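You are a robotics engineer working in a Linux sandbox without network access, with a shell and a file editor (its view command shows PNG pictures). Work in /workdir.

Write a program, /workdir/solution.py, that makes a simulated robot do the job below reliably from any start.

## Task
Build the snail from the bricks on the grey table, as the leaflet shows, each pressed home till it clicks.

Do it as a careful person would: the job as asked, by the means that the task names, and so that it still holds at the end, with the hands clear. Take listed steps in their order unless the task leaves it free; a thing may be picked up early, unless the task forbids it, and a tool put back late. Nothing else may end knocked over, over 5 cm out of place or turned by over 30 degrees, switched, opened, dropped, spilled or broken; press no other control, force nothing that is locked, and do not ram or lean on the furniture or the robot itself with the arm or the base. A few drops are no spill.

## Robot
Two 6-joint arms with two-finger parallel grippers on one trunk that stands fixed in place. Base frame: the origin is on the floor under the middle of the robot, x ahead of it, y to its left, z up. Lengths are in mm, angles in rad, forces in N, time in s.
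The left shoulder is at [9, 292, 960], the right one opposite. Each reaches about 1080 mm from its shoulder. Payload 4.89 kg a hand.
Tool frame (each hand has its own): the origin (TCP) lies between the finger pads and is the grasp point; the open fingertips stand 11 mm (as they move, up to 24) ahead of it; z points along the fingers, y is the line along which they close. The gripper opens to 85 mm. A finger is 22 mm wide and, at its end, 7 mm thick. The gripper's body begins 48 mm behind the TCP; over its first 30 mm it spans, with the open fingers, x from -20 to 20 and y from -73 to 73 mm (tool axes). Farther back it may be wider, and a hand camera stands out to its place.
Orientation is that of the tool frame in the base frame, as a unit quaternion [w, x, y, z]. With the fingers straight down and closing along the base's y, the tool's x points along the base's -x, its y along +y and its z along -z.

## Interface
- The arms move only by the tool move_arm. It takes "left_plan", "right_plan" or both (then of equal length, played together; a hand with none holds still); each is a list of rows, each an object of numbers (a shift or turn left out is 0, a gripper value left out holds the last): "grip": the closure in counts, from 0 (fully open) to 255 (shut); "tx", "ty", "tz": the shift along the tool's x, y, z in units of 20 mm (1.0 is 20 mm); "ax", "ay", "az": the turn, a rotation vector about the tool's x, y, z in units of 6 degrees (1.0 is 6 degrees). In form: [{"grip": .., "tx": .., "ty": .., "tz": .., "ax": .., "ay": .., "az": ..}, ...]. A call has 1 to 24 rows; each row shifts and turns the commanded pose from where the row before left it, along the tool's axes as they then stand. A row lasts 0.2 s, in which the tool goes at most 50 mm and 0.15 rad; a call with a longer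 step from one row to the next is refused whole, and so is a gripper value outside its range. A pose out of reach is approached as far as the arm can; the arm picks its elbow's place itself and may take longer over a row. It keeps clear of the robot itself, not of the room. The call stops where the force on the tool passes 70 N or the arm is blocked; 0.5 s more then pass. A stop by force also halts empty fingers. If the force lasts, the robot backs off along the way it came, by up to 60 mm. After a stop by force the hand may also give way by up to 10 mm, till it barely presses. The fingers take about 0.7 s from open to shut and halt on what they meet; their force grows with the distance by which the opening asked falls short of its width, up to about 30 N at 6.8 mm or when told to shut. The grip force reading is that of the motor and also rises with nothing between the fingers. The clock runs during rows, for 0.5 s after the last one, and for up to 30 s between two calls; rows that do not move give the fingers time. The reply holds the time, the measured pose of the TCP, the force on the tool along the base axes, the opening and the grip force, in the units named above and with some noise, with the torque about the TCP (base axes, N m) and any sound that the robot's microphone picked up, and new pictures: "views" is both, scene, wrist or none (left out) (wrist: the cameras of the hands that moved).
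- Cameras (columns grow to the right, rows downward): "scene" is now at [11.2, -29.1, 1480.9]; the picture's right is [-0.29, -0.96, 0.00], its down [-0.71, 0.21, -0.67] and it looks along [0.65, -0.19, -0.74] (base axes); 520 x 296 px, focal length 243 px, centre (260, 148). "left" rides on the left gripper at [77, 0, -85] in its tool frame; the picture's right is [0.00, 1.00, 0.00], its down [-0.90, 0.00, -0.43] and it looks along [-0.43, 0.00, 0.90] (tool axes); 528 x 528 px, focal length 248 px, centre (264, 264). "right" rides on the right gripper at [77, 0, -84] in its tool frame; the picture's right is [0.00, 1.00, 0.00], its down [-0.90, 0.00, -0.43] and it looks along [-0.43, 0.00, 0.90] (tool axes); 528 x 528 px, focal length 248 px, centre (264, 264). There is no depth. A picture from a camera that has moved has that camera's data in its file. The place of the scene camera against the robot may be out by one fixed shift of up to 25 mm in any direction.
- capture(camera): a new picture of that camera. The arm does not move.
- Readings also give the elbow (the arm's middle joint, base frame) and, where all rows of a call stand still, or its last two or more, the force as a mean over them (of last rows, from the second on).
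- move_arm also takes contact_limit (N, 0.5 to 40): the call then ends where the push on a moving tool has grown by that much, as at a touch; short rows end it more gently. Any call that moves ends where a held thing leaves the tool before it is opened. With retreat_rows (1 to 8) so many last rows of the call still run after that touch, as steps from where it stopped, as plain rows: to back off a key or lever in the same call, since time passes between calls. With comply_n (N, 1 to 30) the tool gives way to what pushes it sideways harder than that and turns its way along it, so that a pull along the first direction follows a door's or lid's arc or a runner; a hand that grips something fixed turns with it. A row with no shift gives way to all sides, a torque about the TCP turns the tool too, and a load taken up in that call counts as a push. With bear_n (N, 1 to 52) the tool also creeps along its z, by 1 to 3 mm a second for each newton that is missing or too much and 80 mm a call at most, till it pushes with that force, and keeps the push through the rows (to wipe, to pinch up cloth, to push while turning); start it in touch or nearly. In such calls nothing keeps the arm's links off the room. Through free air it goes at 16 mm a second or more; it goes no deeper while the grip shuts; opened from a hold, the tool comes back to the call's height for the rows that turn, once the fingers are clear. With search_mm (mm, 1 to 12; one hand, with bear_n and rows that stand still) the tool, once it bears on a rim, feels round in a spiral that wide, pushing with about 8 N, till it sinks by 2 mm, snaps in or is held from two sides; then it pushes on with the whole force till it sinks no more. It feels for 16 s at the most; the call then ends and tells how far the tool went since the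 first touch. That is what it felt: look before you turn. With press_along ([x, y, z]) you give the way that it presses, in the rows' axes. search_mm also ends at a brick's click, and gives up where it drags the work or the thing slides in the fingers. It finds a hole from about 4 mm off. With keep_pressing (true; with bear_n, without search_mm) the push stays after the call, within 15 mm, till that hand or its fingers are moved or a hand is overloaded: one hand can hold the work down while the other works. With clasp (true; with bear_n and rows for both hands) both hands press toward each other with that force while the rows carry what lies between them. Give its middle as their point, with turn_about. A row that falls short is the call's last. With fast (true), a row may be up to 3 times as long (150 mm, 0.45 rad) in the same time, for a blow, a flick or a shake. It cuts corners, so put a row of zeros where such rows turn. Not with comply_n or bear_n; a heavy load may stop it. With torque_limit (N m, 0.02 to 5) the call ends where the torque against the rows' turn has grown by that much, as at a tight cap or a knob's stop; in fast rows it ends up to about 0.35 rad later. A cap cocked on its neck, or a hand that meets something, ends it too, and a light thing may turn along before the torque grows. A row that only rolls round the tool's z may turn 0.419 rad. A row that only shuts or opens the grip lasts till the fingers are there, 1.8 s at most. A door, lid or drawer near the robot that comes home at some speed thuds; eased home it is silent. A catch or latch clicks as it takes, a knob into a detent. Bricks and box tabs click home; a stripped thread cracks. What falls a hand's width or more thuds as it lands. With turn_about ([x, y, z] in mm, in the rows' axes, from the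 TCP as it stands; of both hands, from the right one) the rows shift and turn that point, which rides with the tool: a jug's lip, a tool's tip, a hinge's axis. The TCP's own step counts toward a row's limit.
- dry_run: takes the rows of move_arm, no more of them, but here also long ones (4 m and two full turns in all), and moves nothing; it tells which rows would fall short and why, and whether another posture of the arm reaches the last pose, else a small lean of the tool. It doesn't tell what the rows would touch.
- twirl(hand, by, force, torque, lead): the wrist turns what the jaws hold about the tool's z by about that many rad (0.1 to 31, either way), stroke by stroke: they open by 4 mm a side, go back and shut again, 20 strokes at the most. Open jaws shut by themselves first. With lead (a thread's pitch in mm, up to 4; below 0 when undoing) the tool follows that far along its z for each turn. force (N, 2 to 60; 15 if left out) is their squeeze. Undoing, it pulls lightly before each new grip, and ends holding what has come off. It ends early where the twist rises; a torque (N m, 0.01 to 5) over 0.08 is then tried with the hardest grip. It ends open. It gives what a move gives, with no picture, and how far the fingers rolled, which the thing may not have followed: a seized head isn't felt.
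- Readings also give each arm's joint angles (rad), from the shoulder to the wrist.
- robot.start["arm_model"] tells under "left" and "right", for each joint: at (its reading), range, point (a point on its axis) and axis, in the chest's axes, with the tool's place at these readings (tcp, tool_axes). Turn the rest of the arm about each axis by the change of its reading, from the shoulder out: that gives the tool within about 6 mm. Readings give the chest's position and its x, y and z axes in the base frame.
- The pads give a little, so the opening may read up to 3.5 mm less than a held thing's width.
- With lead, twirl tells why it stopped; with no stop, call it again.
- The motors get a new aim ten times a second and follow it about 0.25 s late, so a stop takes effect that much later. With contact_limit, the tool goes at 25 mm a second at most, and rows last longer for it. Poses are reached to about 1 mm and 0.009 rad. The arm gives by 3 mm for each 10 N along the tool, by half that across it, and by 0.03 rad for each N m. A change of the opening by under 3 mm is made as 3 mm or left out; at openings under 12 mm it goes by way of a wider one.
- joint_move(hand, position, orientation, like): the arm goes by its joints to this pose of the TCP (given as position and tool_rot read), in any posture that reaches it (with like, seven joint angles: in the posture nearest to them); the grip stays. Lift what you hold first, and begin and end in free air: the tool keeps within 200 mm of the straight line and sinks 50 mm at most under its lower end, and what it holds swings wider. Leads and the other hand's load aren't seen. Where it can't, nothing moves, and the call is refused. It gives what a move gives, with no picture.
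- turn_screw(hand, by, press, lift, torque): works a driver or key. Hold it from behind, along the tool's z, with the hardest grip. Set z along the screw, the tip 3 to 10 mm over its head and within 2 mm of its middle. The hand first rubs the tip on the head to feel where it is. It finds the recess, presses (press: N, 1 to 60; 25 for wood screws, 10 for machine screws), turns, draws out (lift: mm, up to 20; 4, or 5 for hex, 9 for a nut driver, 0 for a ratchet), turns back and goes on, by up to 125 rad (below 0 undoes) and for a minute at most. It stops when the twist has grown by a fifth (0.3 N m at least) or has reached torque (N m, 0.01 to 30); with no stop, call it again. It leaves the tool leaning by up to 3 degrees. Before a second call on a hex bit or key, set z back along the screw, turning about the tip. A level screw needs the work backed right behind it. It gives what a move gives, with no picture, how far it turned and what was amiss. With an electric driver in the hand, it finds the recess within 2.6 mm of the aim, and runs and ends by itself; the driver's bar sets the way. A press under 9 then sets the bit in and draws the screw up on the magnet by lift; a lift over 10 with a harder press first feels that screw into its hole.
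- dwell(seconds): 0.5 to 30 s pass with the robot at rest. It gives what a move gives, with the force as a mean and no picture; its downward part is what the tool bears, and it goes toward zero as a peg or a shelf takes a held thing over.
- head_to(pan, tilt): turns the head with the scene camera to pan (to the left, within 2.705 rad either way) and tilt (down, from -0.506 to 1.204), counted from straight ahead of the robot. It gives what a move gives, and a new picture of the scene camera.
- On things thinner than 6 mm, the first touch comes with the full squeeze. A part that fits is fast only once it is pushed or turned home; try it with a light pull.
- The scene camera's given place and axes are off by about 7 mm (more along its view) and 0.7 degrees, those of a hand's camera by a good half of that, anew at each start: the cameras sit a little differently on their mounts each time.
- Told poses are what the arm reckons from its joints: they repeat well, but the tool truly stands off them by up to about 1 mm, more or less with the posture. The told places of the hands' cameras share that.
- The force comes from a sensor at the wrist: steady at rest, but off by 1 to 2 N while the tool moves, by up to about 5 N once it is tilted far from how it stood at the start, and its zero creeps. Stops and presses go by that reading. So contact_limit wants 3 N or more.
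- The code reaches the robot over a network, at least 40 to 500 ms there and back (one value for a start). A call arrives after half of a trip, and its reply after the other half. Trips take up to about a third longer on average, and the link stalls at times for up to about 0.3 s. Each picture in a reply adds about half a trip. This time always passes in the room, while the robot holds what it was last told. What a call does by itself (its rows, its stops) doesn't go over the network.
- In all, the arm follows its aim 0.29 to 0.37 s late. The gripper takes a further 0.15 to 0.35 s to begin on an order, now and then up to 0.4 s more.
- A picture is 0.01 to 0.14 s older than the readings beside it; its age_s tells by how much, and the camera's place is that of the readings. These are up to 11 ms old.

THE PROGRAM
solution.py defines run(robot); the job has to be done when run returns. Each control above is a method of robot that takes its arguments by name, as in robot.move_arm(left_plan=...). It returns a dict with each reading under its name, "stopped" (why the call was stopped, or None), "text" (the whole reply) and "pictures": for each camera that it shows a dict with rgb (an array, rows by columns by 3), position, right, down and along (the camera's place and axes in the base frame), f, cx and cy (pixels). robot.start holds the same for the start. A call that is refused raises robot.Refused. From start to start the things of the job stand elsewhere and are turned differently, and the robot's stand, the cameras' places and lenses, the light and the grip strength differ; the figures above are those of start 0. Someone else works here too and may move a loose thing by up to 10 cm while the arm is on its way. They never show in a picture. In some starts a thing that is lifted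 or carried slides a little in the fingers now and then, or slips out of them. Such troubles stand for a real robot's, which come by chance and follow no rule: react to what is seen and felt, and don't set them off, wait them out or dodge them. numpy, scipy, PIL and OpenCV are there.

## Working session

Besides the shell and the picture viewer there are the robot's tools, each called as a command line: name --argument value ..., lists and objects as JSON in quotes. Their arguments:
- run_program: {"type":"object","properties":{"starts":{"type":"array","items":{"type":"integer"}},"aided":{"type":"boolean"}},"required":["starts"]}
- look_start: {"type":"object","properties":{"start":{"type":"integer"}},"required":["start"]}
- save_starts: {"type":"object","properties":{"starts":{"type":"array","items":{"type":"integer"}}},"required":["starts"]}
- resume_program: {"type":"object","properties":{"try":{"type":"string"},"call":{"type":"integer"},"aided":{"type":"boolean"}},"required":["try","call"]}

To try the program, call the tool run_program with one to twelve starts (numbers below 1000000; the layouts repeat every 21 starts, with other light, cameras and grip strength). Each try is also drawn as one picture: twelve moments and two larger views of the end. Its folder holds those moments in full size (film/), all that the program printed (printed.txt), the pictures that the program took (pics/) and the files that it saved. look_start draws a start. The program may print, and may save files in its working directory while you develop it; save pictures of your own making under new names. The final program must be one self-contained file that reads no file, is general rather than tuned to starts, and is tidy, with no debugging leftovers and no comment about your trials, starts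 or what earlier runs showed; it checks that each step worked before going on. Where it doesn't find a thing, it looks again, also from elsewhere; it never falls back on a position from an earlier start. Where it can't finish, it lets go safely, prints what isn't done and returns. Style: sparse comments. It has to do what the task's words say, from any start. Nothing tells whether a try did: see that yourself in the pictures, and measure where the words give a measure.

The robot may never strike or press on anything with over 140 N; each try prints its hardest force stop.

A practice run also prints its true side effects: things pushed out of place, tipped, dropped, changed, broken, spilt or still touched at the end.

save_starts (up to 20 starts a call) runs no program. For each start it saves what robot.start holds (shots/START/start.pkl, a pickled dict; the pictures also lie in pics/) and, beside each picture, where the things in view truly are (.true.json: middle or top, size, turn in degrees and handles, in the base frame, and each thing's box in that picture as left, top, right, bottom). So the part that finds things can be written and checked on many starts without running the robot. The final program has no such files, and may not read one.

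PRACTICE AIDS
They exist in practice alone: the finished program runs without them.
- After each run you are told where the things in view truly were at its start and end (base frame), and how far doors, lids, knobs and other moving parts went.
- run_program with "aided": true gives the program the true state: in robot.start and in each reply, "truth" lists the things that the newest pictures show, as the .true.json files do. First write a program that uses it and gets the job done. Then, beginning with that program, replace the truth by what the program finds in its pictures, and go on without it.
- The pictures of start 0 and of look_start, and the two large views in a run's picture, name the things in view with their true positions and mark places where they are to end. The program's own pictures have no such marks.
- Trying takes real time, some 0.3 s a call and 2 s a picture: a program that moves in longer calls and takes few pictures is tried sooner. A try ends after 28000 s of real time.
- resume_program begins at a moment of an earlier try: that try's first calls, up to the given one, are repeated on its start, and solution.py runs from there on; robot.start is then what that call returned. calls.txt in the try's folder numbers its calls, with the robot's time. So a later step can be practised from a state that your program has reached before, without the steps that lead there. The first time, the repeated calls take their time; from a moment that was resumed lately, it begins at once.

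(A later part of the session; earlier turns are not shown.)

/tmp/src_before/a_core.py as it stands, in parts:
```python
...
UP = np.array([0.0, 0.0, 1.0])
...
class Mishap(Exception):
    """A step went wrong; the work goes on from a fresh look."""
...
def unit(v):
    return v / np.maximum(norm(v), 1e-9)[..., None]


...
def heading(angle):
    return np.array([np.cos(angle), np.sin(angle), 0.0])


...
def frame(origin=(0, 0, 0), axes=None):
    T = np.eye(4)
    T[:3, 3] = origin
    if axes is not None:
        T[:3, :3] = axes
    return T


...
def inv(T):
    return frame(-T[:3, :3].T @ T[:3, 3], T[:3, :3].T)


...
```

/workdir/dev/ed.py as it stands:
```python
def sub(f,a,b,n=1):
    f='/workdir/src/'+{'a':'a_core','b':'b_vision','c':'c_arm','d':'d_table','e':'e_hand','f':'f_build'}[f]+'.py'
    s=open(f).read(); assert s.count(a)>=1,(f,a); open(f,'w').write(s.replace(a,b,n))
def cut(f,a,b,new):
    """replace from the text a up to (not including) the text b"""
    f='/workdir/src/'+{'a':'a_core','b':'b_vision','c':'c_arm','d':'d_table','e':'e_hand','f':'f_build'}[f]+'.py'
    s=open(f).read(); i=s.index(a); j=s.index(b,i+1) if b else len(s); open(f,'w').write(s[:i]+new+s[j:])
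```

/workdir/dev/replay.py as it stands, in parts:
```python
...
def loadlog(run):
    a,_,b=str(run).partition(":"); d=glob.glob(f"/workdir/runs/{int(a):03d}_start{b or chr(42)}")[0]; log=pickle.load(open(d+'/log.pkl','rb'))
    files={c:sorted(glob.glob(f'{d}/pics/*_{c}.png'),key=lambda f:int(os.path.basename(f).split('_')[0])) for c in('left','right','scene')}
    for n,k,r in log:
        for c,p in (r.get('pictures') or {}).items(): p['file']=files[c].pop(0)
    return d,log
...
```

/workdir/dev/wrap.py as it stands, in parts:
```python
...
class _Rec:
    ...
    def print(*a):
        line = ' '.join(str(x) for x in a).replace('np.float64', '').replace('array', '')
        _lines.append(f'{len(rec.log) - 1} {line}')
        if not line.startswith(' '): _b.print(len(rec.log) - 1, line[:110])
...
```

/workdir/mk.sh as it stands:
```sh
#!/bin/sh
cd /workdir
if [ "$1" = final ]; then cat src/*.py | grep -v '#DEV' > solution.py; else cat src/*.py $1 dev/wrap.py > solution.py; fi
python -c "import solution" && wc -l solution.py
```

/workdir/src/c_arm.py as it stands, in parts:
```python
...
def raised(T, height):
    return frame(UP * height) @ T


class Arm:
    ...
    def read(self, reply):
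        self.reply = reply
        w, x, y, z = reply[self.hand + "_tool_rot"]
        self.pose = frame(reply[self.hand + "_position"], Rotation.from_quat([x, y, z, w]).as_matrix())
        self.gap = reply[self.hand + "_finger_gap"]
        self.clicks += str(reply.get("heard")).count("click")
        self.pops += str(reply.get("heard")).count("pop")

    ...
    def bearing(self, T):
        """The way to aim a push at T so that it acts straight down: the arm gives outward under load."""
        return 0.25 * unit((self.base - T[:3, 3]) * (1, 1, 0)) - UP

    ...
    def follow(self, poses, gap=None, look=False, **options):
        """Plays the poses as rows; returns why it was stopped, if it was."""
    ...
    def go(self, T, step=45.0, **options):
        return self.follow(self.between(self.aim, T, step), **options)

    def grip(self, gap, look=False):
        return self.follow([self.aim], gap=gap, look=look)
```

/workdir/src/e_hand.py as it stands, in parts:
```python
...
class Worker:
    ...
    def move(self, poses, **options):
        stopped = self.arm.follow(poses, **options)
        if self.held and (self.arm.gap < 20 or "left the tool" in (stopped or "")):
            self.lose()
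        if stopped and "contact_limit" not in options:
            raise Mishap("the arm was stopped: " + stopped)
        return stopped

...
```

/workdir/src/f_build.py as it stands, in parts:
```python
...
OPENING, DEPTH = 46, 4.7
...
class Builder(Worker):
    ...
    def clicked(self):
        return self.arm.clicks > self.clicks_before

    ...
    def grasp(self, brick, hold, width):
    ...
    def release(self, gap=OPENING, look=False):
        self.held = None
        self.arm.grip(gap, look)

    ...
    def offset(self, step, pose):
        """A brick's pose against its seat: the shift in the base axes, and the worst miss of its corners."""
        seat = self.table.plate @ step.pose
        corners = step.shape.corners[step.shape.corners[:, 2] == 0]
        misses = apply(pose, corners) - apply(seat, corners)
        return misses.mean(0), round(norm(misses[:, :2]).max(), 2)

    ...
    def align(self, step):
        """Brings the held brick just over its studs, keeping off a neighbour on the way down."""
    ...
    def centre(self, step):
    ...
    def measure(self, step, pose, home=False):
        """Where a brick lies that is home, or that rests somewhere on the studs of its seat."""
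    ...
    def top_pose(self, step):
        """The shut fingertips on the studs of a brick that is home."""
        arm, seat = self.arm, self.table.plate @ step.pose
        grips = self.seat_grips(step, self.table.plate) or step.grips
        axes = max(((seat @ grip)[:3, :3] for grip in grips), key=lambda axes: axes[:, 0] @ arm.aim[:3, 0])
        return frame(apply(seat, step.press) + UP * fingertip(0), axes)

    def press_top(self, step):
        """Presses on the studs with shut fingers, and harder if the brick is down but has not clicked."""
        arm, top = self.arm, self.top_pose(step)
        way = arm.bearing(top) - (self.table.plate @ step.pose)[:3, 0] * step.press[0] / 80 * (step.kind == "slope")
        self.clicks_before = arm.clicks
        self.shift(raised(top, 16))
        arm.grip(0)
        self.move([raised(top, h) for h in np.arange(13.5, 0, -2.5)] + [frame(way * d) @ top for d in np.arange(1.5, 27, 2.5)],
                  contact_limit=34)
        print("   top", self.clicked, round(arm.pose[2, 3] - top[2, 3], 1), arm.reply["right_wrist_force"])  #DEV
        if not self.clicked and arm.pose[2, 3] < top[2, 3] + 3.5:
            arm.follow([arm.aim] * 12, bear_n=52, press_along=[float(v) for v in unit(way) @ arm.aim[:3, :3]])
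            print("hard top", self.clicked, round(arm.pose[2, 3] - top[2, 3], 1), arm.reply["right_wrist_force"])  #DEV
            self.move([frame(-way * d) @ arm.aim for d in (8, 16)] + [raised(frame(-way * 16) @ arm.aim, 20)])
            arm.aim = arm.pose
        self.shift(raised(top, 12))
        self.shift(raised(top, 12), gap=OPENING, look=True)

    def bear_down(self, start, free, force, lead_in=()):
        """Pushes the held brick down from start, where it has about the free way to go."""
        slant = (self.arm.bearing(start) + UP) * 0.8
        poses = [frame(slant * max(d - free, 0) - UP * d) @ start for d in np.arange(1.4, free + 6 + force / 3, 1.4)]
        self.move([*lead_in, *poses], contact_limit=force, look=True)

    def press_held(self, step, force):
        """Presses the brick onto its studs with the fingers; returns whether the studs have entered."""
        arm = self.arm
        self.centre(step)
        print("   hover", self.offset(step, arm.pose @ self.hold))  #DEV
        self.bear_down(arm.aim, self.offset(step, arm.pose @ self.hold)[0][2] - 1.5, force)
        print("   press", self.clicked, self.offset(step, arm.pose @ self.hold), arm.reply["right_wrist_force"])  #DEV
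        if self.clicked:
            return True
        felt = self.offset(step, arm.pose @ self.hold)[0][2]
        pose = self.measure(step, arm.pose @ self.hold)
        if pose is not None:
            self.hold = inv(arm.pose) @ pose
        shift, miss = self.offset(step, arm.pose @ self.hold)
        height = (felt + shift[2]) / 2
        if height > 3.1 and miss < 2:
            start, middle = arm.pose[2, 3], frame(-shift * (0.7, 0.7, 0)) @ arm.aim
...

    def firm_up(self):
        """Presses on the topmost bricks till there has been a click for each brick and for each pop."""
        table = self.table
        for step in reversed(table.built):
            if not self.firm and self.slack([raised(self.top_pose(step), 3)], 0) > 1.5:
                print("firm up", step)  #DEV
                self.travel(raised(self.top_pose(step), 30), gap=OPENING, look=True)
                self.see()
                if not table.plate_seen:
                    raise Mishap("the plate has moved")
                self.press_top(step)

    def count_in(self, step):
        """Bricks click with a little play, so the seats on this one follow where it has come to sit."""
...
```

run_program --starts '[23,12,25,1,32,22]' --aided true

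```text
start 23: the program ran to its end; ended at 489 s after 257 calls; force stops 0; side effects: none; picture: runs/016_start23/film.png
truly, at the start (base frame, mm): green base plate middle [781.0, -348.0, 745.0], turned -163.0 degrees; yellow two-by-two sloped brick middle [641.0, -246.0, 752.0], turned 81.0 degrees; yellow two-by-four brick middle [951.0, -425.0, 752.0], turned 34.0 degrees; yellow two-by-three brick middle [648.0, -117.0, 752.0], turned -156.0 degrees; blue two-by-four brick middle [1006.0, -660.0, 752.0], turned -40.0 degrees; yellow two-by-two brick middle [497.0, -156.0, 752.0], turned -174.0 degrees; red two-by-two brick middle [906.0, -572.0, 752.0], turned 117.0 degrees; pink two-by-two brick middle [693.0, -213.0, 752.0], turned -58.0 degrees; yellow two-by-three brick middle [714.0, -147.0, 752.0], turned 161.0 degrees; blue two-by-two sloped brick middle [498.0, 11.0, 752.0], turned 63.0 degrees; blue two-by-two sloped brick middle [578.0, -101.0, 752.0], turned -42.0 degrees; white round brick middle [604.0, -313.0, 752.0], turned -119.0 degrees
truly, at the end (base frame, mm): green base plate middle [771.0, -351.0, 745.0], turned -161.0 degrees; yellow two-by-two sloped brick middle [710.0, -372.0, 758.0], turned -161.0 degrees; yellow two-by-four brick middle [755.0, -357.0, 758.0], turned 19.0 degrees; yellow two-by-three brick middle [824.0, -333.0, 797.0], turned -161.0 degrees; blue two-by-four brick middle [755.0, -357.0, 777.0], turned -161.0 degrees; yellow two-by-two brick middle [816.0, -336.0, 777.0], turned -161.0 degrees; red two-by-two brick middle [740.0, -362.0, 796.0], turned 109.0 degrees; pink two-by-two brick middle [771.0, -351.0, 796.0], turned -71.0 degrees; yellow two-by-three brick middle [808.0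, -338.0, 758.0], turned -161.0 degrees; blue two-by-two sloped brick middle [771.0, -351.0, 816.0], turned 19.0 degrees; blue two-by-two sloped brick middle [740.0, -362.0, 816.0], turned -161.0 degrees; white round brick middle [816.0, -336.0, 816.0], turned -71.0 degrees; snail leaflet middle [892.0, -156.0, 887.0], turned -48.0 degrees
71 relocate blue 2x4 1.0 pitch -0.28 -0.28 left 1.0 31
232 firm up white round
237 hard top False 0.1 [8.9, 2.6, 51.6]
240 firm up blue slope
245 hard top False -0.7 [0.6, 0.8, 51.8]
248 firm up blue slope
253 hard top False -0.2 [13.6, 4.3, 49.2]
256 net 11 0
257 the snail is built

start 12: the program ran to its end; ended at 690 s after 320 calls; force stops 0; side effects: none; picture: runs/016_start12/film.png
truly, at the start (base frame, mm): green base plate middle [950.0, -475.0, 745.0], turned 58.0 degrees; yellow two-by-two sloped brick middle [656.0, -188.0, 752.0], turned -95.0 degrees; yellow two-by-four brick middle [828.0, -444.0, 752.0], turned 52.0 degrees; yellow two-by-three brick middle [721.0, -360.0, 752.0], turned -148.0 degrees; blue two-by-four brick middle [1096.0, -562.0, 752.0], turned -3.0 degrees; yellow two-by-two brick middle [825.0, -353.0, 752.0], turned 21.0 degrees; red two-by-two brick middle [988.0, -670.0, 752.0], turned 31.0 degrees; pink two-by-two brick middle [693.0, -274.0, 752.0], turned 71.0 degrees; yellow two-by-three brick middle [624.0, -328.0, 752.0], turned -65.0 degrees; blue two-by-two sloped brick middle [498.0, -72.0, 752.0], turned -177.0 degrees; blue two-by-two sloped brick middle [779.0, -193.0, 752.0], turned -2.0 degrees; white round brick middle [541.0, 36.0, 752.0], turned 17.0 degrees; snail leaflet middle [920.0, -170.0, 887.0], turned -47.0 degrees
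truly, at the end (base frame, mm): green base plate middle [903.0, -472.0, 745.0], turned 58.0 degrees; yellow two-by-two sloped brick middle [870.0, -527.0, 758.0], turned -121.0 degrees; yellow two-by-four brick middle [895.0, -486.0, 758.0], turned 58.0 degrees; yellow two-by-three brick middle [924.0, -438.0, 758.0], turned -122.0 degrees; blue two-by-four brick middle [895.0, -486.0, 777.0], turned -122.0 degrees; yellow two-by-two brick middle [928.0, -431.0, 777.0], turned 59.0 degrees; red two-by-two brick middle [886.0, -499.0, 797.0], turned -32.0 degrees; pink two-by-two brick middle [903.0, -472.0, 797.0], turned 58.0 degrees; yellow two-by-three brick middle [932.0, -424.0, 797.0], turned -121.0 degrees; blue two-by-two sloped brick middle [903.0, -472.0, 816.0], turned 58.0 degrees; blue two-by-two sloped brick middle [886.0, -499.0, 816.0], turned -122.0 degrees; white round brick middle [928.0, -431.0, 816.0], turned 59.0 degrees; snail leaflet middle [920.0, -170.0, 887.0], turned -47.0 degrees
24 move plate
48 hard top True -0.1 [8.7, -1.0, 52.0]
81 relocate blue 2x4 1.0 pitch -0.56 -0.56 left 1.0 31
123 relocate red 2x2 1.0 pitch -0.28 -0.28 left 1.0 31
258 hard top False 0.2 [7.1, -6.8, 51.4]
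264 regrip press False
266 firm up blue slope
295 firm up white round
300 hard top False -0.4 [12.7, 0.4, 51.0]
303 firm up blue slope
308 hard top False -0.7 [7.6, -4.9, 51.6]
311 firm up blue slope
316 hard top False -0.7 [14.1, 1.7, 50.6]
319 net 11 0
320 the snail is built

start 25: the program ran to its end; ended at 513 s after 242 calls; force stops 0; side effects: none; picture: runs/016_start25/film.png
truly, at the start (base frame, mm): green base plate middle [824.0, -325.0, 745.0], turned 142.0 degrees; yellow two-by-two sloped brick middle [580.0, -254.0, 752.0], turned 135.0 degrees; yellow two-by-four brick middle [703.0, -366.0, 752.0], turned -112.0 degrees; yellow two-by-three brick middle [647.0, -222.0, 752.0], turned 7.0 degrees; blue two-by-four brick middle [834.0, -512.0, 752.0], turned 41.0 degrees; yellow two-by-two brick middle [748.0, -433.0, 752.0], turned -87.0 degrees; red two-by-two brick middle [816.0, -447.0, 752.0], turned 130.0 degrees; pink two-by-two brick middle [423.0, -23.0, 752.0], turned -3.0 degrees; yellow two-by-three brick middle [614.0, -82.0, 752.0], turned -124.0 degrees; blue two-by-two sloped brick middle [474.0, -62.0, 752.0], turned -96.0 degrees; blue two-by-two sloped brick middle [773.0, -181.0, 752.0], turned -87.0 degrees; white round brick middle [518.0, -147.0, 752.0], turned -24.0 degrees
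truly, at the end (base frame, mm): green base plate middle [813.0, -329.0, 745.0], turned 144.0 degrees; yellow two-by-two sloped brick middle [762.0, -291.0, 758.0], turned 144.0 degrees; yellow two-by-four brick middle [800.0, -320.0, 758.0], turned -36.0 degrees; yellow two-by-three brick middle [845.0, -353.0, 758.0], turned -36.0 degrees; blue two-by-four brick middle [800.0, -320.0, 777.0], turned 144.0 degrees; yellow two-by-two brick middle [852.0, -358.0, 777.0], turned -36.0 degrees; red two-by-two brick middle [787.0, -310.0, 796.0], turned -127.0 degrees; pink two-by-two brick middle [813.0, -329.0, 796.0], turned -36.0 degrees; yellow two-by-three brick middle [858.0, -362.0, 796.0], turned 144.0 degrees; blue two-by-two sloped brick middle [813.0, -329.0, 816.0], turned -36.0 degrees; blue two-by-two sloped brick middle [787.0, -310.0, 816.0], turned 144.0 degrees; white round brick middle [852.0, -358.0, 816.0], turned -36.0 degrees; snail leaflet middle [948.0, -201.0, 887.0], turned -46.0 degrees
138 again: the yellow 2x3 left the fingers
217 firm up white round
222 hard top False -0.4 [9.5, 2.5, 50.5]
225 firm up blue slope
230 hard top False -0.9 [0.7, 4.9, 52.3]
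233 firm up blue slope
238 hard top False -0.5 [12.8, -0.5, 51.0]
241 net 11 0
242 the snail is built

start 1: the program ran to its end; ended at 632 s after 248 calls; force stops 0; side effects: none; picture: runs/016_start1/film.png
truly, at the start (base frame, mm): green base plate middle [746.0, -287.0, 745.0], turned 141.0 degrees; yellow two-by-two sloped brick middle [574.0, -176.0, 752.0], turned -16.0 degrees; yellow two-by-four brick middle [1022.0, -502.0, 752.0], turned -32.0 degrees; yellow two-by-three brick middle [591.0, -87.0, 752.0], turned -105.0 degrees; blue two-by-four brick middle [1096.0, -674.0, 752.0], turned -149.0 degrees; yellow two-by-two brick middle [610.0, -249.0, 752.0], turned 21.0 degrees; red two-by-two brick middle [790.0, -510.0, 752.0], turned 62.0 degrees; pink two-by-two brick middle [622.0, 3.0, 752.0], turned -13.0 degrees; yellow two-by-three brick middle [449.0, 27.0, 752.0], turned 44.0 degrees; blue two-by-two sloped brick middle [467.0, -125.0, 752.0], turned 77.0 degrees; blue two-by-two sloped brick middle [647.0, -133.0, 752.0], turned 85.0 degrees; white round brick middle [531.0, -41.0, 752.0], turned -47.0 degrees
truly, at the end (base frame, mm): green base plate middle [739.0, -287.0, 745.0], turned 141.0 degrees; yellow two-by-two sloped brick middle [689.0, -247.0, 758.0], turned 142.0 degrees; yellow two-by-four brick middle [726.0, -277.0, 758.0], turned -39.0 degrees; yellow two-by-three brick middle [770.0, -312.0, 758.0], turned 141.0 degrees; blue two-by-four brick middle [726.0, -277.0, 777.0], turned -38.0 degrees; yellow two-by-two brick middle [776.0, -317.0, 777.0], turned 52.0 degrees; red two-by-two brick middle [714.0, -267.0, 797.0], turned -128.0 degrees; pink two-by-two brick middle [739.0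, -287.0, 796.0], turned -39.0 degrees; yellow two-by-three brick middle [783.0, -322.0, 797.0], turned -38.0 degrees; blue two-by-two sloped brick middle [739.0, -287.0, 816.0], turned -39.0 degrees; blue two-by-two sloped brick middle [714.0, -267.0, 816.0], turned 142.0 degrees; white round brick middle [776.0, -317.0, 816.0], turned -38.0 degrees; snail leaflet middle [939.0, -192.0, 887.0], turned -45.0 degrees
19 relocate yellow 2x4 1.0 pitch -0.28 -0.28 left 1.0 31
77 relocate blue 2x4 1.0 pitch -0.84 -0.84 left 1.0 31
223 firm up white round
228 hard top False -0.8 [6.3, 2.2, 52.7]
231 firm up blue slope
236 hard top False -0.7 [0.2, 4.9, 53.6]
239 firm up blue slope
244 hard top False -0.5 [9.8, -2.1, 52.3]
247 net 11 0
248 the snail is built

start 32: the program ran to its end; ended at 511 s after 231 calls; force stops 0; side effects: none; picture: runs/016_start32/film.png
truly, at the start (base frame, mm): green base plate middle [820.0, -290.0, 745.0], turned -39.0 degrees; yellow two-by-two sloped brick middle [568.0, -214.0, 752.0], turned 142.0 degrees; yellow two-by-four brick middle [894.0, -488.0, 752.0], turned 53.0 degrees; yellow two-by-three brick middle [461.0, -55.0, 752.0], turned 144.0 degrees; blue two-by-four brick middle [977.0, -420.0, 752.0], turned 76.0 degrees; yellow two-by-two brick middle [721.0, -376.0, 752.0], turned -63.0 degrees; red two-by-two brick middle [838.0, -449.0, 752.0], turned -176.0 degrees; pink two-by-two brick middle [620.0, -319.0, 752.0], turned -128.0 degrees; yellow two-by-three brick middle [488.0, -153.0, 752.0], turned -177.0 degrees; blue two-by-two sloped brick middle [375.0, -82.0, 752.0], turned 131.0 degrees; blue two-by-two sloped brick middle [639.0, 33.0, 752.0], turned -122.0 degrees; white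 round brick middle [667.0, -260.0, 752.0], turned 28.0 degrees; snail leaflet middle [923.0, -186.0, 887.0], turned -42.0 degrees
truly, at the end (base frame, mm): green base plate middle [809.0, -295.0, 745.0], turned -39.0 degrees; yellow two-by-two sloped brick middle [759.0, -255.0, 758.0], turned 141.0 degrees; yellow two-by-four brick middle [797.0, -285.0, 758.0], turned 141.0 degrees; yellow two-by-three brick middle [853.0, -330.0, 796.0], turned -39.0 degrees; blue two-by-four brick middle [797.0, -285.0, 777.0], turned 141.0 degrees; yellow two-by-two brick middle [847.0, -325.0, 777.0], turned -39.0 degrees; red two-by-two brick middle [784.0, -275.0, 796.0], turned -128.0 degrees; pink two-by-two brick middle [809.0, -294.0, 797.0], turned -129.0 degrees; yellow two-by-three brick middle [841.0, -320.0, 758.0], turned 141.0 degrees; blue two-by-two sloped brick middle [809.0, -294.0, 816.0], turned -39.0 degrees; blue two-by-two sloped brick middle [784.0, -274.0, 816.0], turned 142.0 degrees; white round brick middle [847.0, -325.0, 816.0], turned -38.0 degrees; snail leaflet middle [923.0, -186.0, 887.0], turned -42.0 degrees
115 again: the pink 2x2 is not where it was
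206 firm up white round
211 hard top False -0.7 [10.7, 1.9, 50.9]
214 firm up blue slope
219 hard top False -0.9 [3.4, 7.1, 51.2]
222 firm up blue slope
227 hard top False -0.8 [12.4, -0.6, 52.1]
230 net 11 0
231 the snail is built

start 22: the program ran to its end; ended at 583 s after 252 calls; force stops 0; side effects: none; picture: runs/016_start22/film.png
truly, at the start (base frame, mm): green base plate middle [746.0, -287.0, 745.0], turned 141.0 degrees; yellow two-by-two sloped brick middle [574.0, -176.0, 752.0], turned -16.0 degrees; yellow two-by-four brick middle [1022.0, -502.0, 752.0], turned -32.0 degrees; yellow two-by-three brick middle [591.0, -87.0, 752.0], turned -105.0 degrees; blue two-by-four brick middle [1096.0, -674.0, 752.0], turned -149.0 degrees; yellow two-by-two brick middle [610.0, -249.0, 752.0], turned 21.0 degrees; red two-by-two brick middle [790.0, -510.0, 752.0], turned 62.0 degrees; pink two-by-two brick middle [622.0, 3.0, 752.0], turned -13.0 degrees; yellow two-by-three brick middle [449.0, 27.0, 752.0], turned 44.0 degrees; blue two-by-two sloped brick middle [467.0, -125.0, 752.0], turned 77.0 degrees; blue two-by-two sloped brick middle [647.0, -133.0, 752.0], turned 85.0 degrees; white round brick middle [531.0, -41.0, 752.0], turned -47.0 degrees
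truly, at the end (base frame, mm): green base plate middle [743.0, -293.0, 745.0], turned 141.0 degrees; yellow two-by-two sloped brick middle [694.0, -252.0, 758.0], turned 141.0 degrees; yellow two-by-four brick middle [731.0, -283.0, 758.0], turned -39.0 degrees; yellow two-by-three brick middle [774.0, -318.0, 758.0], turned 141.0 degrees; blue two-by-four brick middle [731.0, -283.0, 777.0], turned -39.0 degrees; yellow two-by-two brick middle [780.0, -323.0, 777.0], turned 51.0 degrees; red two-by-two brick middle [718.0, -273.0, 796.0], turned 141.0 degrees; pink two-by-two brick middle [743.0, -293.0, 796.0], turned -39.0 degrees; yellow two-by-three brick middle [786.0, -328.0, 797.0], turned -39.0 degrees; blue two-by-two sloped brick middle [743.0, -293.0, 816.0], turned -39.0 degrees; blue two-by-two sloped brick middle [718.0, -273.0, 816.0], turned 141.0 degrees; white round brick middle [780.0, -323.0, 816.0], turned -39.0 degrees; snail leaflet middle [939.0, -192.0, 887.0], turned -45.0 degrees
19 relocate yellow 2x4 1.0 pitch -0.28 -0.28 left 1.0 31
81 relocate blue 2x4 1.0 pitch -0.84 -0.84 left 1.0 31
227 firm up white round
232 hard top False -0.5 [6.9, 1.8, 51.6]
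235 firm up blue slope
240 hard top False -0.5 [1.3, 4.5, 52.8]
243 firm up blue slope
248 hard top False -0.3 [12.3, 0.4, 51.5]
251 net 11 0
252 the snail is built
```

```bash
cd /workdir && python dev/replay.py calls 16:23 232 256 | cut -c1-100; awk '$1>=245 && $1<=275' runs/016_start12/full.txt | cut -c1-130; python dev/replay.py calls 16:12 250 272 | cut -c1-100; cat > /tmp/y.py <<'E'
import sys; sys.path[:0]=['/workdir/dev']
from replay import *
d,log=loadlog('16:12')
for k in range(248,280):
    s=[(x['name'][:8],x['centre'],x['yaw'],x['tilt']) for x in log[k][2].get('truth',[]) if x['centre'][2]>790 and x['centre'][2]<840 and ('blue' in x['name'] or 'pink' in x['name'])]
    if s and log[k][2].get('pictures'): print(k,s)
E
python /tmp/y.py; grep -h " press True" runs/016*/full.txt | head -8;  grep -h "  top " runs/016_start{1,25}/full.txt
```

```text
232 move 1 [824.6, -334.1, 889.7] 45.9 [0.0, -0.2, -0.6]   
233 move 2 g 117 [823.6, -333.7, 880.8] 45.9 [0.5, 0.2, -0.4]   PIC
234 move 1 [823.3, -334.5, 866.3] 45.9 [0.1, 0.4, -0.4]   
235 move 1 g 255 [823.3, -334.5, 866.2] 0.0 [0.0, 0.5, -0.5]   
236 move 17 34 [824.0, -334.9, 851.1] 0.0 [-0.5, 0.7, 3.7]  ight hand): the force on the tool change
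237 move 12 52 [0.24680362885656126, 0.0515017243077289, 0.9676959962594379] [823.2, -334.8, 850.9] 
238 move 3 [820.1, -334.5, 857.9] 0.0 [0.5, 0.1, -0.8]   
239 move 1 [823.2, -333.9, 862.9] 0.0 [0.1, 0.3, -1.0]   
240 move 2 g 117 [823.3, -333.8, 862.9] 46.5 [0.0, 0.4, -0.9]   PIC
241 move 3 g 117 [770.1, -352.5, 881.3] 46.5 [-0.1, 0.4, -1.0]   PIC
242 move 1 [766.1, -351.3, 867.2] 46.5 [0.4, 0.6, -0.4]   
243 move 1 g 255 [766.2, -351.3, 867.1] 0.0 [0.3, 0.5, -0.6]   
244 move 17 34 [767.1, -351.7, 851.1] 0.0 [1.0, 0.7, 3.7]  ight hand): the force on the tool changed
245 move 12 52 [0.14944363484971057, 0.057916788894463736, 0.9870725634759855] [766.7, -351.8, 850.1
246 move 3 [765.1, -352.4, 858.5] 0.0 [0.8, 0.8, -0.8]   
247 move 1 [766.2, -351.4, 863.2] 0.0 [0.0, 0.3, -0.8]   
248 move 2 g 117 [766.2, -351.4, 863.2] 45.9 [0.3, 0.5, -0.7]   PIC
249 move 2 g 117 [750.9, -357.4, 881.1] 45.9 [0.3, -0.1, -0.5]   PIC
250 move 1 [750.2, -357.3, 866.2] 45.9 [0.3, 0.3, -0.2]   
251 move 1 g 255 [751.0, -357.3, 866.0] 0.0 [0.4, 0.0, -0.6]   
252 move 17 34 [750.2, -357.7, 850.9] 0.0 [-0.4, 0.0, 4.3]  ight hand): the force on the tool change
253 move 12 52 [0.3409607791420897, 0.056338247906097975, 0.9383878456745307] [749.8, -357.9, 850.2]
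254 move 3 [746.6, -358.3, 858.4] 0.0 [0.2, 0.0, -1.3]   
255 move 1 [750.7, -357.8, 862.9] 0.0 [-0.1, 0.3, -0.8]   
248    hold [-1.13  0.77 -0.67] [-0.28 -1.53 -0.44]
250    hold [-0.22  0.08 -1.07] [ 0.18 -0.56  0.57]
251    hover (([0.51, 0.26, 7.04]), (0.66))
252    press False (([0.51, 0.36, 3.64]), (0.7)) [0.0, -0.1, 1.3]
252    measure False True (([-0.39, -0.35,  2.84]), (0.58))
253    wiggle False 3.3 (([1.61, 0.15, 2.94]), (1.68))
257    top False 0.8 [-0.9, -0.8, 5.6]
258 hard top False 0.2 [7.1, -6.8, 51.4]
261    measure False True (([-0.27,  0.23,  1.22]), (0.51))
264 regrip press False
265    measure True True (([-1.06, -0.37, -0.01]), (1.19))
266 firm up blue slope
270    top True 0.4 [-0.5, 0.0, 5.7]
272  take white round 590.9
250 move 7 5 [914.4, -475.4, 844.1] 31.6 [0.2, -0.2, 0.1]   PIC
251 move 1 [912.9, -477.5, 842.3] 31.6 [0.3, -0.7, 0.7]   
252 move 10 5 [912.9, -477.4, 838.9] 31.6 [0.0, -0.1, 1.3]  ght hand): the force on the tool changed
253 move 20 5 [914.9, -476.9, 839.0] 31.6 [-0.8, -0.2, 3.2]  ght hand): the force on the tool change
254 move 1 g 117 [915.7, -477.3, 836.8] 46.3 [-0.4, -0.4, 1.5]   
255 move 1 [910.1, -482.5, 865.3] 46.3 [0.6, -0.4, 0.4]   
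256 move 1 g 255 [910.2, -482.3, 865.4] 0.0 [0.4, -0.6, 0.9]   
257 move 17 34 [909.9, -482.5, 851.9] 0.0 [-0.9, -0.8, 5.6]  ight hand): the force on the tool chang
258 move 12 52 [-0.01619403400934521, -0.2291385059440046, 0.9732591116225261] [909.8, -482.4, 851.3
259 move 3 [906.9, -481.4, 856.5] 0.0 [0.6, -0.7, 0.8]   
260 move 1 [910.2, -481.5, 863.1] 0.0 [0.0, -1.2, -0.1]   
261 move 2 g 117 [910.2, -481.6, 863.2] 45.6 [0.3, -1.1, 0.1]   PIC
262 move 4 [913.7, -474.4, 838.0] 45.6 [-0.3, -1.1, 1.1]   
263 move 1 g 255 [913.5, -474.5, 837.8] 31.6 [0.2, -0.8, 1.3]   
264 move 11 28 [913.3, -474.5, 837.7] 31.6 [5.8, -0.6, 23.3]   PIC
265 move 2 g 117 [913.1, -474.4, 837.7] 46.3 [-0.2, -0.7, 1.1]   PIC
266 move 1 [910.2, -474.4, 850.6] 46.3 [-0.5, -1.2, 0.5]   
267 move 2 g 117 [906.8, -480.9, 869.4] 46.3 [0.7, -0.4, 0.2]   PIC
268 move 1 [907.9, -479.8, 862.5] 46.3 [0.0, -0.3, 1.0]   
269 move 1 g 255 [908.0, -480.1, 862.0] 0.0 [0.6, -0.2, 0.4]   
270 move 17 34 [909.4, -480.3, 851.6] 0.0 [-0.5, 0.0, 5.7] click ight hand): the force on the tool c
271 move 1 [907.7, -481.5, 860.9] 0.0 [0.0, -1.0, 0.5]   
248 [('pink two', [914.0, -475.0, 796.0], 58.0, 0), ('blue two', [897.0, -502.0, 816.0], -122.0, 0)]
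250 [('pink two', [914.0, -475.0, 796.0], 58.0, 0), ('blue two', [916.0, -473.0, 824.0], 59.0, 0), ('blue two', [897.0, -502.0, 816.0], -122.0, 0)]
252 [('pink two', [914.0, -475.0, 796.0], 59.0, 0), ('blue two', [914.0, -475.0, 819.0], 59.0, 0), ('blue two', [898.0, -502.0, 816.0], -121.0, 0)]
253 [('pink two', [917.0, -474.0, 796.0], 59.0, 0), ('blue two', [916.0, -474.0, 819.0], 59.0, 0), ('blue two', [900.0, -502.0, 816.0], -121.0, 0)]
261 [('pink two', [915.0, -473.0, 797.0], 59.0, 0), ('blue two', [914.0, -473.0, 816.0], 58.0, 1), ('blue two', [898.0, -500.0, 816.0], -121.0, 0)]
264 [('pink two', [915.0, -473.0, 797.0], 59.0, 0), ('blue two', [914.0, -473.0, 816.0], 58.0, 2), ('blue two', [898.0, -500.0, 816.0], -121.0, 0)]
265 [('pink two', [914.0, -473.0, 797.0], 58.0, 0), ('blue two', [914.0, -473.0, 816.0], 58.0, 2), ('blue two', [898.0, -500.0, 816.0], -121.0, 0)]
267 [('pink two', [914.0, -473.0, 797.0], 58.0, 0), ('blue two', [914.0, -473.0, 816.0], 58.0, 2), ('blue two', [898.0, -500.0, 816.0], -121.0, 0)]
272 [('pink two', [914.0, -473.0, 797.0], 59.0, 0), ('blue two', [914.0, -473.0, 816.0], 58.0, 0), ('blue two', [897.0, -500.0, 816.0], -121.0, 0)]
273 [('pink two', [914.0, -473.0, 797.0], 59.0, 0), ('blue two', [914.0, -473.0, 816.0], 58.0, 0), ('blue two', [897.0, -500.0, 816.0], -121.0, 0)]
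278 [('pink two', [914.0, -473.0, 797.0], 59.0, 0), ('blue two', [914.0, -473.0, 816.0], 58.0, 0), ('blue two', [897.0, -500.0, 816.0], -121.0, 0)]
58    press True (([ 0.29,  0.08, -0.58]), (0.32)) [0.1, -0.3, 1.1]
117    press True (([-0.47, -0.43, -0.21]), (0.69)) [0.0, -0.7, 1.5]
62    press True (([-0.33,  0.05, -2.09]), (0.45)) [3.3, -1.9, 12.5]
121    press True (([0.27, 0.08, 0.53]), (0.38)) [1.7, -0.9, 0.5]
62    press True (([ 0.49, -0.25, -0.79]), (0.65)) [-0.1, 0.6, 18.8]
120    press True (([-0.66, -0.27,  0.12]), (0.79)) [-0.4, -0.6, 1.1]
109    press True (([-0.35, -0.35, -0.09]), (0.56)) [0.1, 0.6, 1.0]
49    press True (([-0.25,  0.16, -0.14]), (0.39)) [-0.1, 0.3, 1.0]
45    top True -0.1 [0.2, -1.1, 3.2]
74    top True -0.4 [0.6, 0.1, 3.0]
104    top True -0.0 [0.8, -0.4, 2.6]
133    top True -0.6 [0.8, 0.0, 2.7]
151    top True -0.6 [-0.4, 0.1, 1.9]
168    top True -0.7 [0.7, -0.6, 3.0]
185    top True -0.7 [-1.0, -0.1, 3.3]
203    top True -0.3 [-0.6, -0.6, 3.1]
220    top True -0.8 [-0.3, -0.8, 2.7]
227    top False -0.4 [-0.7, 0.3, 2.9]
235    top False 0.0 [0.4, 0.1, 4.2]
243    top False 0.2 [-1.1, -1.1, 3.3]
34    top True 0.2 [0.1, 0.5, 4.0]
65    top True 0.3 [0.5, 0.1, 3.7]
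83    top True -0.5 [0.5, 0.3, 3.9]
113    top True 0.1 [0.1, 0.5, 3.1]
130    top True 0.2 [0.0, 0.7, 4.4]
158    top True 0.2 [0.9, 0.1, 3.6]
175    top True -0.0 [-0.6, 0.7, 4.3]
196    top True -0.1 [-0.1, 0.1, 5.1]
214    top True -0.0 [1.9, 0.5, 3.7]
221    top False 0.0 [0.3, 0.6, 3.2]
229    top False 0.0 [1.2, 0.6, 5.1]
237    top False -0.1 [0.6, 0.2, 4.5]
```

```bash
cd /workdir && python - <<'E'
import sys; sys.path.insert(0,'dev')
from ed import *
sub('c','return 0.25 * unit((self.base','return 0.15 * unit((self.base')
sub('c','''        self.gap = reply[self.hand + "_finger_gap"]
''','''        self.gap, self.force = reply[self.hand + "_finger_gap"], np.array(reply[self.hand + "_wrist_force"])
''')
cut('f','    def press_top(self','    def firm_up(self','''    def press_top(self, step):
        """Presses on the studs with shut fingers, and harder if the brick is down but has not clicked."""
        arm, top = self.arm, self.top_pose(step)
        lean = (self.table.plate @ step.pose)[:3, 0] * 0.05 * (step.kind == "slope")
        way, self.clicks_before = arm.bearing(top) + lean, arm.clicks
        self.shift(raised(top, 16))
        arm.grip(0)
        self.move([frame(way * d if d > 0 else -UP * d) @ top for d in np.arange(-13.5, 27, 2.5)], contact_limit=34)
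        print("   top", self.clicked, round(arm.pose[2, 3] - top[2, 3], 1), arm.reply["right_wrist_force"])  #DEV
        if not self.clicked and arm.pose[2, 3] < top[2, 3] + 3.5:
            arm.follow([arm.aim] * 12, bear_n=52, press_along=[float(v) for v in unit(way) @ arm.aim[:3, :3]])
            print("hard top", self.clicked, round(arm.pose[2, 3] - top[2, 3], 1), arm.reply["right_wrist_force"])  #DEV
            if not self.clicked:
                self.shift(frame(arm.force * (0.3, 0.3, 0) + lean * 30) @ arm.aim)
                print("squared", self.clicked, arm.force)  #DEV
            self.shift(frame(-way * 36) @ arm.aim, 12)
            arm.aim = arm.pose
        self.shift(raised(top, 12))
        self.shift(raised(top, 12), gap=OPENING, look=True)

    def bear_down(self, start, free, lead_in=()):
        """Pushes the held brick down from start, where it has about the free way to go."""
        slant = self.arm.bearing(start) + UP
        poses = [frame(slant * max(d - free, 0) - UP * d) @ start for d in np.arange(1.4, free + 13, 1.4)]
        self.move([*lead_in, *poses], contact_limit=14, look=True)

    def press_held(self, step):
        """Presses the brick onto its studs with the fingers; returns whether the studs have entered."""
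        arm = self.arm
        self.centre(step)
        print("   hover", self.offset(step, arm.pose @ self.hold))  #DEV
        self.bear_down(arm.aim, self.offset(step, arm.pose @ self.hold)[0][2] - 2)
        print("   press", self.clicked, self.offset(step, arm.pose @ self.hold), arm.reply["right_wrist_force"])  #DEV
        if self.clicked:
            return True
        felt = self.offset(step, arm.pose @ self.hold)[0][2]
        pose = self.measure(step, arm.pose @ self.hold)
        if pose is not None:
            self.hold = inv(arm.pose) @ pose
        shift, miss = self.offset(step, arm.pose @ self.hold)
        height = (felt + shift[2]) / 2
        if height > 3.1 and miss < 2:
            start, middle = arm.pose[2, 3], frame(-shift * (0.7, 0.7, 0)) @ arm.aim
            circle = [frame(heading(k * np.pi / 6) * 1.4 - UP * (1.5 + k / 8)) @ middle for k in range(13)]
            self.bear_down(raised(middle, -1.6), 1.5, circle)
            height += arm.pose[2, 3] - start
            print("   wiggle", self.clicked, round(height, 1), self.offset(step, arm.pose @ self.hold))  #DEV
        return self.clicked or height < 2 or (height < 3.7 and miss < 2)

    def seat(self, step):
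        """Presses the held brick home, in the fingers or else from above."""
        arm, brick = self.arm, self.held
        self.clicks_before = arm.clicks
        self.align(step)
        for attempt in range(5):
            if self.clicked or self.press_held(step) or attempt in (1, 3):
                pose = arm.pose @ self.hold
                self.release(look=self.clicked)
                if not self.clicked:
                    self.press_top(step)
                if self.clicked:
                    return self.count_in(step)
                pose = self.measure(step, pose)
                if pose is None:
                    raise Mishap(f"the {step} left its seat")
                if self.offset(step, pose)[0][2] < 1.5:
                    return self.count_in(step)
                self.shift(pose @ inv(self.hold), 8)
                self.grasp(brick, self.hold, 32)
            self.shift(raised(arm.pose, 6), look=True)
        raise Mishap(f"the {step} did not go home")

''')
E
cat > dev/e9.py <<'E'

_move = Builder.move
def _weak(B, poses, **o):
    if o.get('contact_limit') == 14 and len(B.table.built) >= 5: o['contact_limit'] = 5
    return _move(B, poses, **o)
Builder.move = _weak
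_build = Builder.build
def _extra(B):
    _build(B); B.arm.pops += 1; B.firm_up(); B.arm.pops -= 1; print('net', B.arm.clicks, B.arm.pops)
Builder.build = _extra
E
./mk.sh dev/e9.py
```

```text
1698 solution.py
```

run_program --starts '[23,12,35,36]' --aided true

```text
start 23: the program ran to its end; ended at 423 s after 264 calls; force stops 0; side effects: none; picture: runs/017_start23/film.png
truly, at the start (base frame, mm): green base plate middle [781.0, -348.0, 745.0], turned -163.0 degrees; yellow two-by-two sloped brick middle [641.0, -246.0, 752.0], turned 81.0 degrees; yellow two-by-four brick middle [951.0, -425.0, 752.0], turned 34.0 degrees; yellow two-by-three brick middle [648.0, -117.0, 752.0], turned -156.0 degrees; blue two-by-four brick middle [1006.0, -660.0, 752.0], turned -40.0 degrees; yellow two-by-two brick middle [497.0, -156.0, 752.0], turned -174.0 degrees; red two-by-two brick middle [906.0, -572.0, 752.0], turned 117.0 degrees; pink two-by-two brick middle [693.0, -213.0, 752.0], turned -58.0 degrees; yellow two-by-three brick middle [714.0, -147.0, 752.0], turned 161.0 degrees; blue two-by-two sloped brick middle [498.0, 11.0, 752.0], turned 63.0 degrees; blue two-by-two sloped brick middle [578.0, -101.0, 752.0], turned -42.0 degrees; white round brick middle [604.0, -313.0, 752.0], turned -119.0 degrees
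truly, at the end (base frame, mm): green base plate middle [795.0, -301.0, 745.0], turned -162.0 degrees; yellow two-by-two sloped brick middle [641.0, -246.0, 752.0], turned 81.0 degrees; yellow two-by-four brick middle [779.0, -305.0, 760.0], turned 18.0 degrees; yellow two-by-three brick middle [648.0, -117.0, 752.0], turned -156.0 degrees; yellow two-by-two brick middle [497.0, -156.0, 752.0], turned -174.0 degrees; red two-by-two brick middle [906.0, -572.0, 752.0], turned 117.0 degrees; pink two-by-two brick middle [693.0, -213.0, 752.0], turned -58.0 degrees; yellow two-by-three brick middle [714.0, -147.0, 752.0], turned 161.0 degrees; blue two-by-two sloped brick middle [498.0, 11.0, 752.0], turned 63.0 degrees; blue two-by-two sloped brick middle [578.0, -101.0, 752.0], turned -42.0 degrees; white round brick middle [604.0, -313.0, 752.0], turned -119.0 degrees; snail leaflet middle [892.0, -156.0, 887.0], turned -48.0 degrees
5 again: the plate has moved
41 again: the yellow 2x4 left its seat
63 again: the fingers met something
69 again: the fingers met something
75 again: the fingers met something
81 again: the fingers met something
87 again: the fingers met something
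93 again: the fingers met something
99 again: the fingers met something
105 again: the fingers met something
111 again: the fingers met something
117 again: the fingers met something
123 again: the fingers met something
129 again: the fingers met something
135 again: the fingers met something
141 again: the fingers met something
147 again: the fingers met something
153 again: the fingers met something
159 again: the fingers met something
165 again: the fingers met something
171 again: the fingers met something
177 again: the fingers met something
183 again: the fingers met something
189 again: the fingers met something
195 again: the fingers met something
201 again: the fingers met something
207 again: the fingers met something
213 again: the fingers met something
219 again: the fingers met something
225 again: the fingers met something
231 again: the fingers met something
237 again: the fingers met something
243 again: the fingers met something
249 again: the fingers met something
255 again: the fingers met something
261 again: the fingers met something
263 stopped: too many mishaps
264 not built in: yellow 2x4, yellow slope, yellow 2x3, blue 2x4, yellow 2x2, red 2x2, pink 2x2, yellow 2x3, blue

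start 12: the program ran to its end; ended at 654 s after 302 calls; force stops 0; side effects: none; picture: runs/017_start12/film.png
truly, at the start (base frame, mm): green base plate middle [950.0, -475.0, 745.0], turned 58.0 degrees; yellow two-by-two sloped brick middle [656.0, -188.0, 752.0], turned -95.0 degrees; yellow two-by-four brick middle [828.0, -444.0, 752.0], turned 52.0 degrees; yellow two-by-three brick middle [721.0, -360.0, 752.0], turned -148.0 degrees; blue two-by-four brick middle [1096.0, -562.0, 752.0], turned -3.0 degrees; yellow two-by-two brick middle [825.0, -353.0, 752.0], turned 21.0 degrees; red two-by-two brick middle [988.0, -670.0, 752.0], turned 31.0 degrees; pink two-by-two brick middle [693.0, -274.0, 752.0], turned 71.0 degrees; yellow two-by-three brick middle [624.0, -328.0, 752.0], turned -65.0 degrees; blue two-by-two sloped brick middle [498.0, -72.0, 752.0], turned -177.0 degrees; blue two-by-two sloped brick middle [779.0, -193.0, 752.0], turned -2.0 degrees; white round brick middle [541.0, 36.0, 752.0], turned 17.0 degrees; snail leaflet middle [920.0, -170.0, 887.0], turned -47.0 degrees
truly, at the end (base frame, mm): green base plate middle [921.0, -477.0, 745.0], turned 60.0 degrees; yellow two-by-two sloped brick middle [889.0, -532.0, 758.0], turned -120.0 degrees; yellow two-by-four brick middle [913.0, -491.0, 758.0], turned 59.0 degrees; yellow two-by-three brick middle [941.0, -442.0, 758.0], turned -120.0 degrees; blue two-by-four brick middle [913.0, -491.0, 777.0], turned -120.0 degrees; yellow two-by-two brick middle [945.0, -436.0, 777.0], turned 59.0 degrees; red two-by-two brick middle [905.0, -505.0, 796.0], turned -30.0 degrees; pink two-by-two brick middle [921.0, -477.0, 796.0], turned 60.0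 degrees; yellow two-by-three brick middle [949.0, -429.0, 796.0], turned -121.0 degrees; blue two-by-two sloped brick middle [921.0, -477.0, 816.0], turned 60.0 degrees; blue two-by-two sloped brick middle [905.0, -505.0, 816.0], turned -120.0 degrees; white round brick middle [945.0, -436.0, 816.0], turned 59.0 degrees; snail leaflet middle [920.0, -170.0, 887.0], turned -47.0 degrees
24 move plate
77 relocate blue 2x4 1.0 pitch -0.56 -0.56 left 1.0 31
119 relocate red 2x2 1.0 pitch -0.28 -0.28 left 1.0 31
274 firm up white round
279 hard top False -0.4 [4.3, -0.3, 52.0]
280 squared False [ 2.   0.  52.6]
283 firm up blue slope
288 hard top False -0.9 [1.8, -3.7, 52.9]
289 squared False [-1.3 -3.3 53.8]
292 firm up blue slope
297 hard top False -0.7 [5.8, 4.0, 50.8]
298 squared False [ 3.7  4.3 51.7]
301 net 11 0
302 the snail is built

start 35: the program ran to its end; ended at 522 s after 246 calls; force stops 0; side effects: none; picture: runs/017_start35/film.png
truly, at the start (base frame, mm): green base plate middle [954.0, -494.0, 745.0], turned 30.0 degrees; yellow two-by-two sloped brick middle [718.0, -248.0, 752.0], turned -89.0 degrees; yellow two-by-four brick middle [824.0, -402.0, 752.0], turned -126.0 degrees; yellow two-by-three brick middle [729.0, -149.0, 752.0], turned 147.0 degrees; blue two-by-four brick middle [1069.0, -682.0, 752.0], turned -47.0 degrees; yellow two-by-two brick middle [655.0, -343.0, 752.0], turned 164.0 degrees; red two-by-two brick middle [734.0, -332.0, 752.0], turned 27.0 degrees; pink two-by-two brick middle [514.0, -161.0, 752.0], turned 160.0 degrees; yellow two-by-three brick middle [870.0, -292.0, 752.0], turned 127.0 degrees; blue two-by-two sloped brick middle [635.0, -118.0, 752.0], turned 162.0 degrees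; blue two-by-two sloped brick middle [529.0, -80.0, 752.0], turned 42.0 degrees; white round brick middle [447.0, -87.0, 752.0], turned 100.0 degrees; snail leaflet middle [939.0, -192.0, 887.0], turned -45.0 degrees
truly, at the end (base frame, mm): green base plate middle [917.0, -467.0, 745.0], turned 29.0 degrees; yellow two-by-two sloped brick middle [861.0, -498.0, 758.0], turned -151.0 degrees; yellow two-by-four brick middle [903.0, -475.0, 758.0], turned -151.0 degrees; yellow two-by-three brick middle [966.0, -440.0, 796.0], turned -151.0 degrees; blue two-by-four brick middle [903.0, -475.0, 777.0], turned -151.0 degrees; yellow two-by-two brick middle [959.0, -444.0, 777.0], turned 119.0 degrees; red two-by-two brick middle [889.0, -482.0, 796.0], turned 29.0 degrees; pink two-by-two brick middle [917.0, -467.0, 796.0], turned 119.0 degrees; yellow two-by-three brick middle [952.0, -448.0, 758.0], turned -151.0 degrees; blue two-by-two sloped brick middle [889.0, -482.0, 816.0], turned -151.0 degrees; blue two-by-two sloped brick middle [917.0, -467.0, 816.0], turned 29.0 degrees; white round brick middle [959.0, -444.0, 816.0], turned 29.0 degrees; snail leaflet middle [939.0, -192.0, 887.0], turned -45.0 degrees
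18 move plate
72 relocate blue 2x4 1.0 pitch -0.7 -0.7 left 1.0 31
218 firm up white round
223 hard top False -0.5 [6.8, 2.2, 52.0]
224 squared False [ 0.1 -0.4 50.9]
227 firm up blue slope
232 hard top False -1.1 [-0.1, -1.4, 51.8]
233 squared False [-6.8  0.  52.8]
236 firm up blue slope
241 hard top False -1.6 [6.8, 2.4, 51.7]
242 squared False [ 4.4  2.7 50.5]
245 net 11 0
246 the snail is built

start 36: the program ran to its end; ended at 661 s after 264 calls; force stops 0; side effects: none; picture: runs/017_start36/film.png
truly, at the start (base frame, mm): green base plate middle [806.0, 225.0, 745.0], turned -87.0 degrees; yellow two-by-two sloped brick middle [770.0, 380.0, 752.0], turned -122.0 degrees; yellow two-by-four brick middle [632.0, 196.0, 752.0], turned -162.0 degrees; yellow two-by-three brick middle [859.0, 422.0, 752.0], turned -83.0 degrees; blue two-by-four brick middle [532.0, 67.0, 752.0], turned -73.0 degrees; red two-by-two brick middle [574.0, 125.0, 752.0], turned 61.0 degrees; pink two-by-two brick middle [934.0, 358.0, 752.0], turned -178.0 degrees; yellow two-by-three brick middle [1011.0, 488.0, 752.0], turned 135.0 degrees; blue two-by-two sloped brick middle [887.0, 497.0, 752.0], turned 13.0 degrees; blue two-by-two sloped brick middle [947.0, 458.0, 752.0], turned 7.0 degrees; white round brick middle [696.0, 306.0, 752.0], turned 48.0 degrees; snail leaflet middle [939.0, 121.0, 887.0], turned -135.0 degrees
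truly, at the end (base frame, mm): green base plate middle [812.0, 224.0, 745.0], turned -87.0 degrees; yellow two-by-two sloped brick middle [808.0, 288.0, 758.0], turned 93.0 degrees; yellow two-by-four brick middle [811.0, 240.0, 758.0], turned -87.0 degrees; blue two-by-four brick middle [811.0, 240.0, 777.0], turned -87.0 degrees; red two-by-two brick middle [810.0, 256.0, 796.0], turned 93.0 degrees; yellow two-by-three brick middle [815.0, 168.0, 796.0], turned 93.0 degrees; blue two-by-two sloped brick middle [812.0, 224.0, 816.0], turned -87.0 degrees; blue two-by-two sloped brick middle [810.0, 256.0, 816.0], turned 93.0 degrees; white round brick middle [815.0, 176.0, 816.0], turned 3.0 degrees; snail leaflet middle [939.0, 121.0, 887.0], turned -135.0 degrees
97 relocate yellow 2x2 1.0 pitch -0.84 -0.84 left 1.0 31
155 relocate yellow 2x3 1.0 pitch -0.28 -0.28 left 1.0 31
236 firm up white round
241 hard top False -0.4 [-0.6, -0.2, 0.3]
242 squared False [-1.4  0.7 52.2]
245 firm up blue slope
250 hard top False -0.6 [-1.1, -0.5, 0.0]
251 squared False [-3.3  4.7 52.7]
254 firm up blue slope
259 hard top False -0.6 [-0.7, -0.4, -0.1]
260 squared False [ 0.4 -4.7 53.1]
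263 net 11 0
264 the snail is built
```

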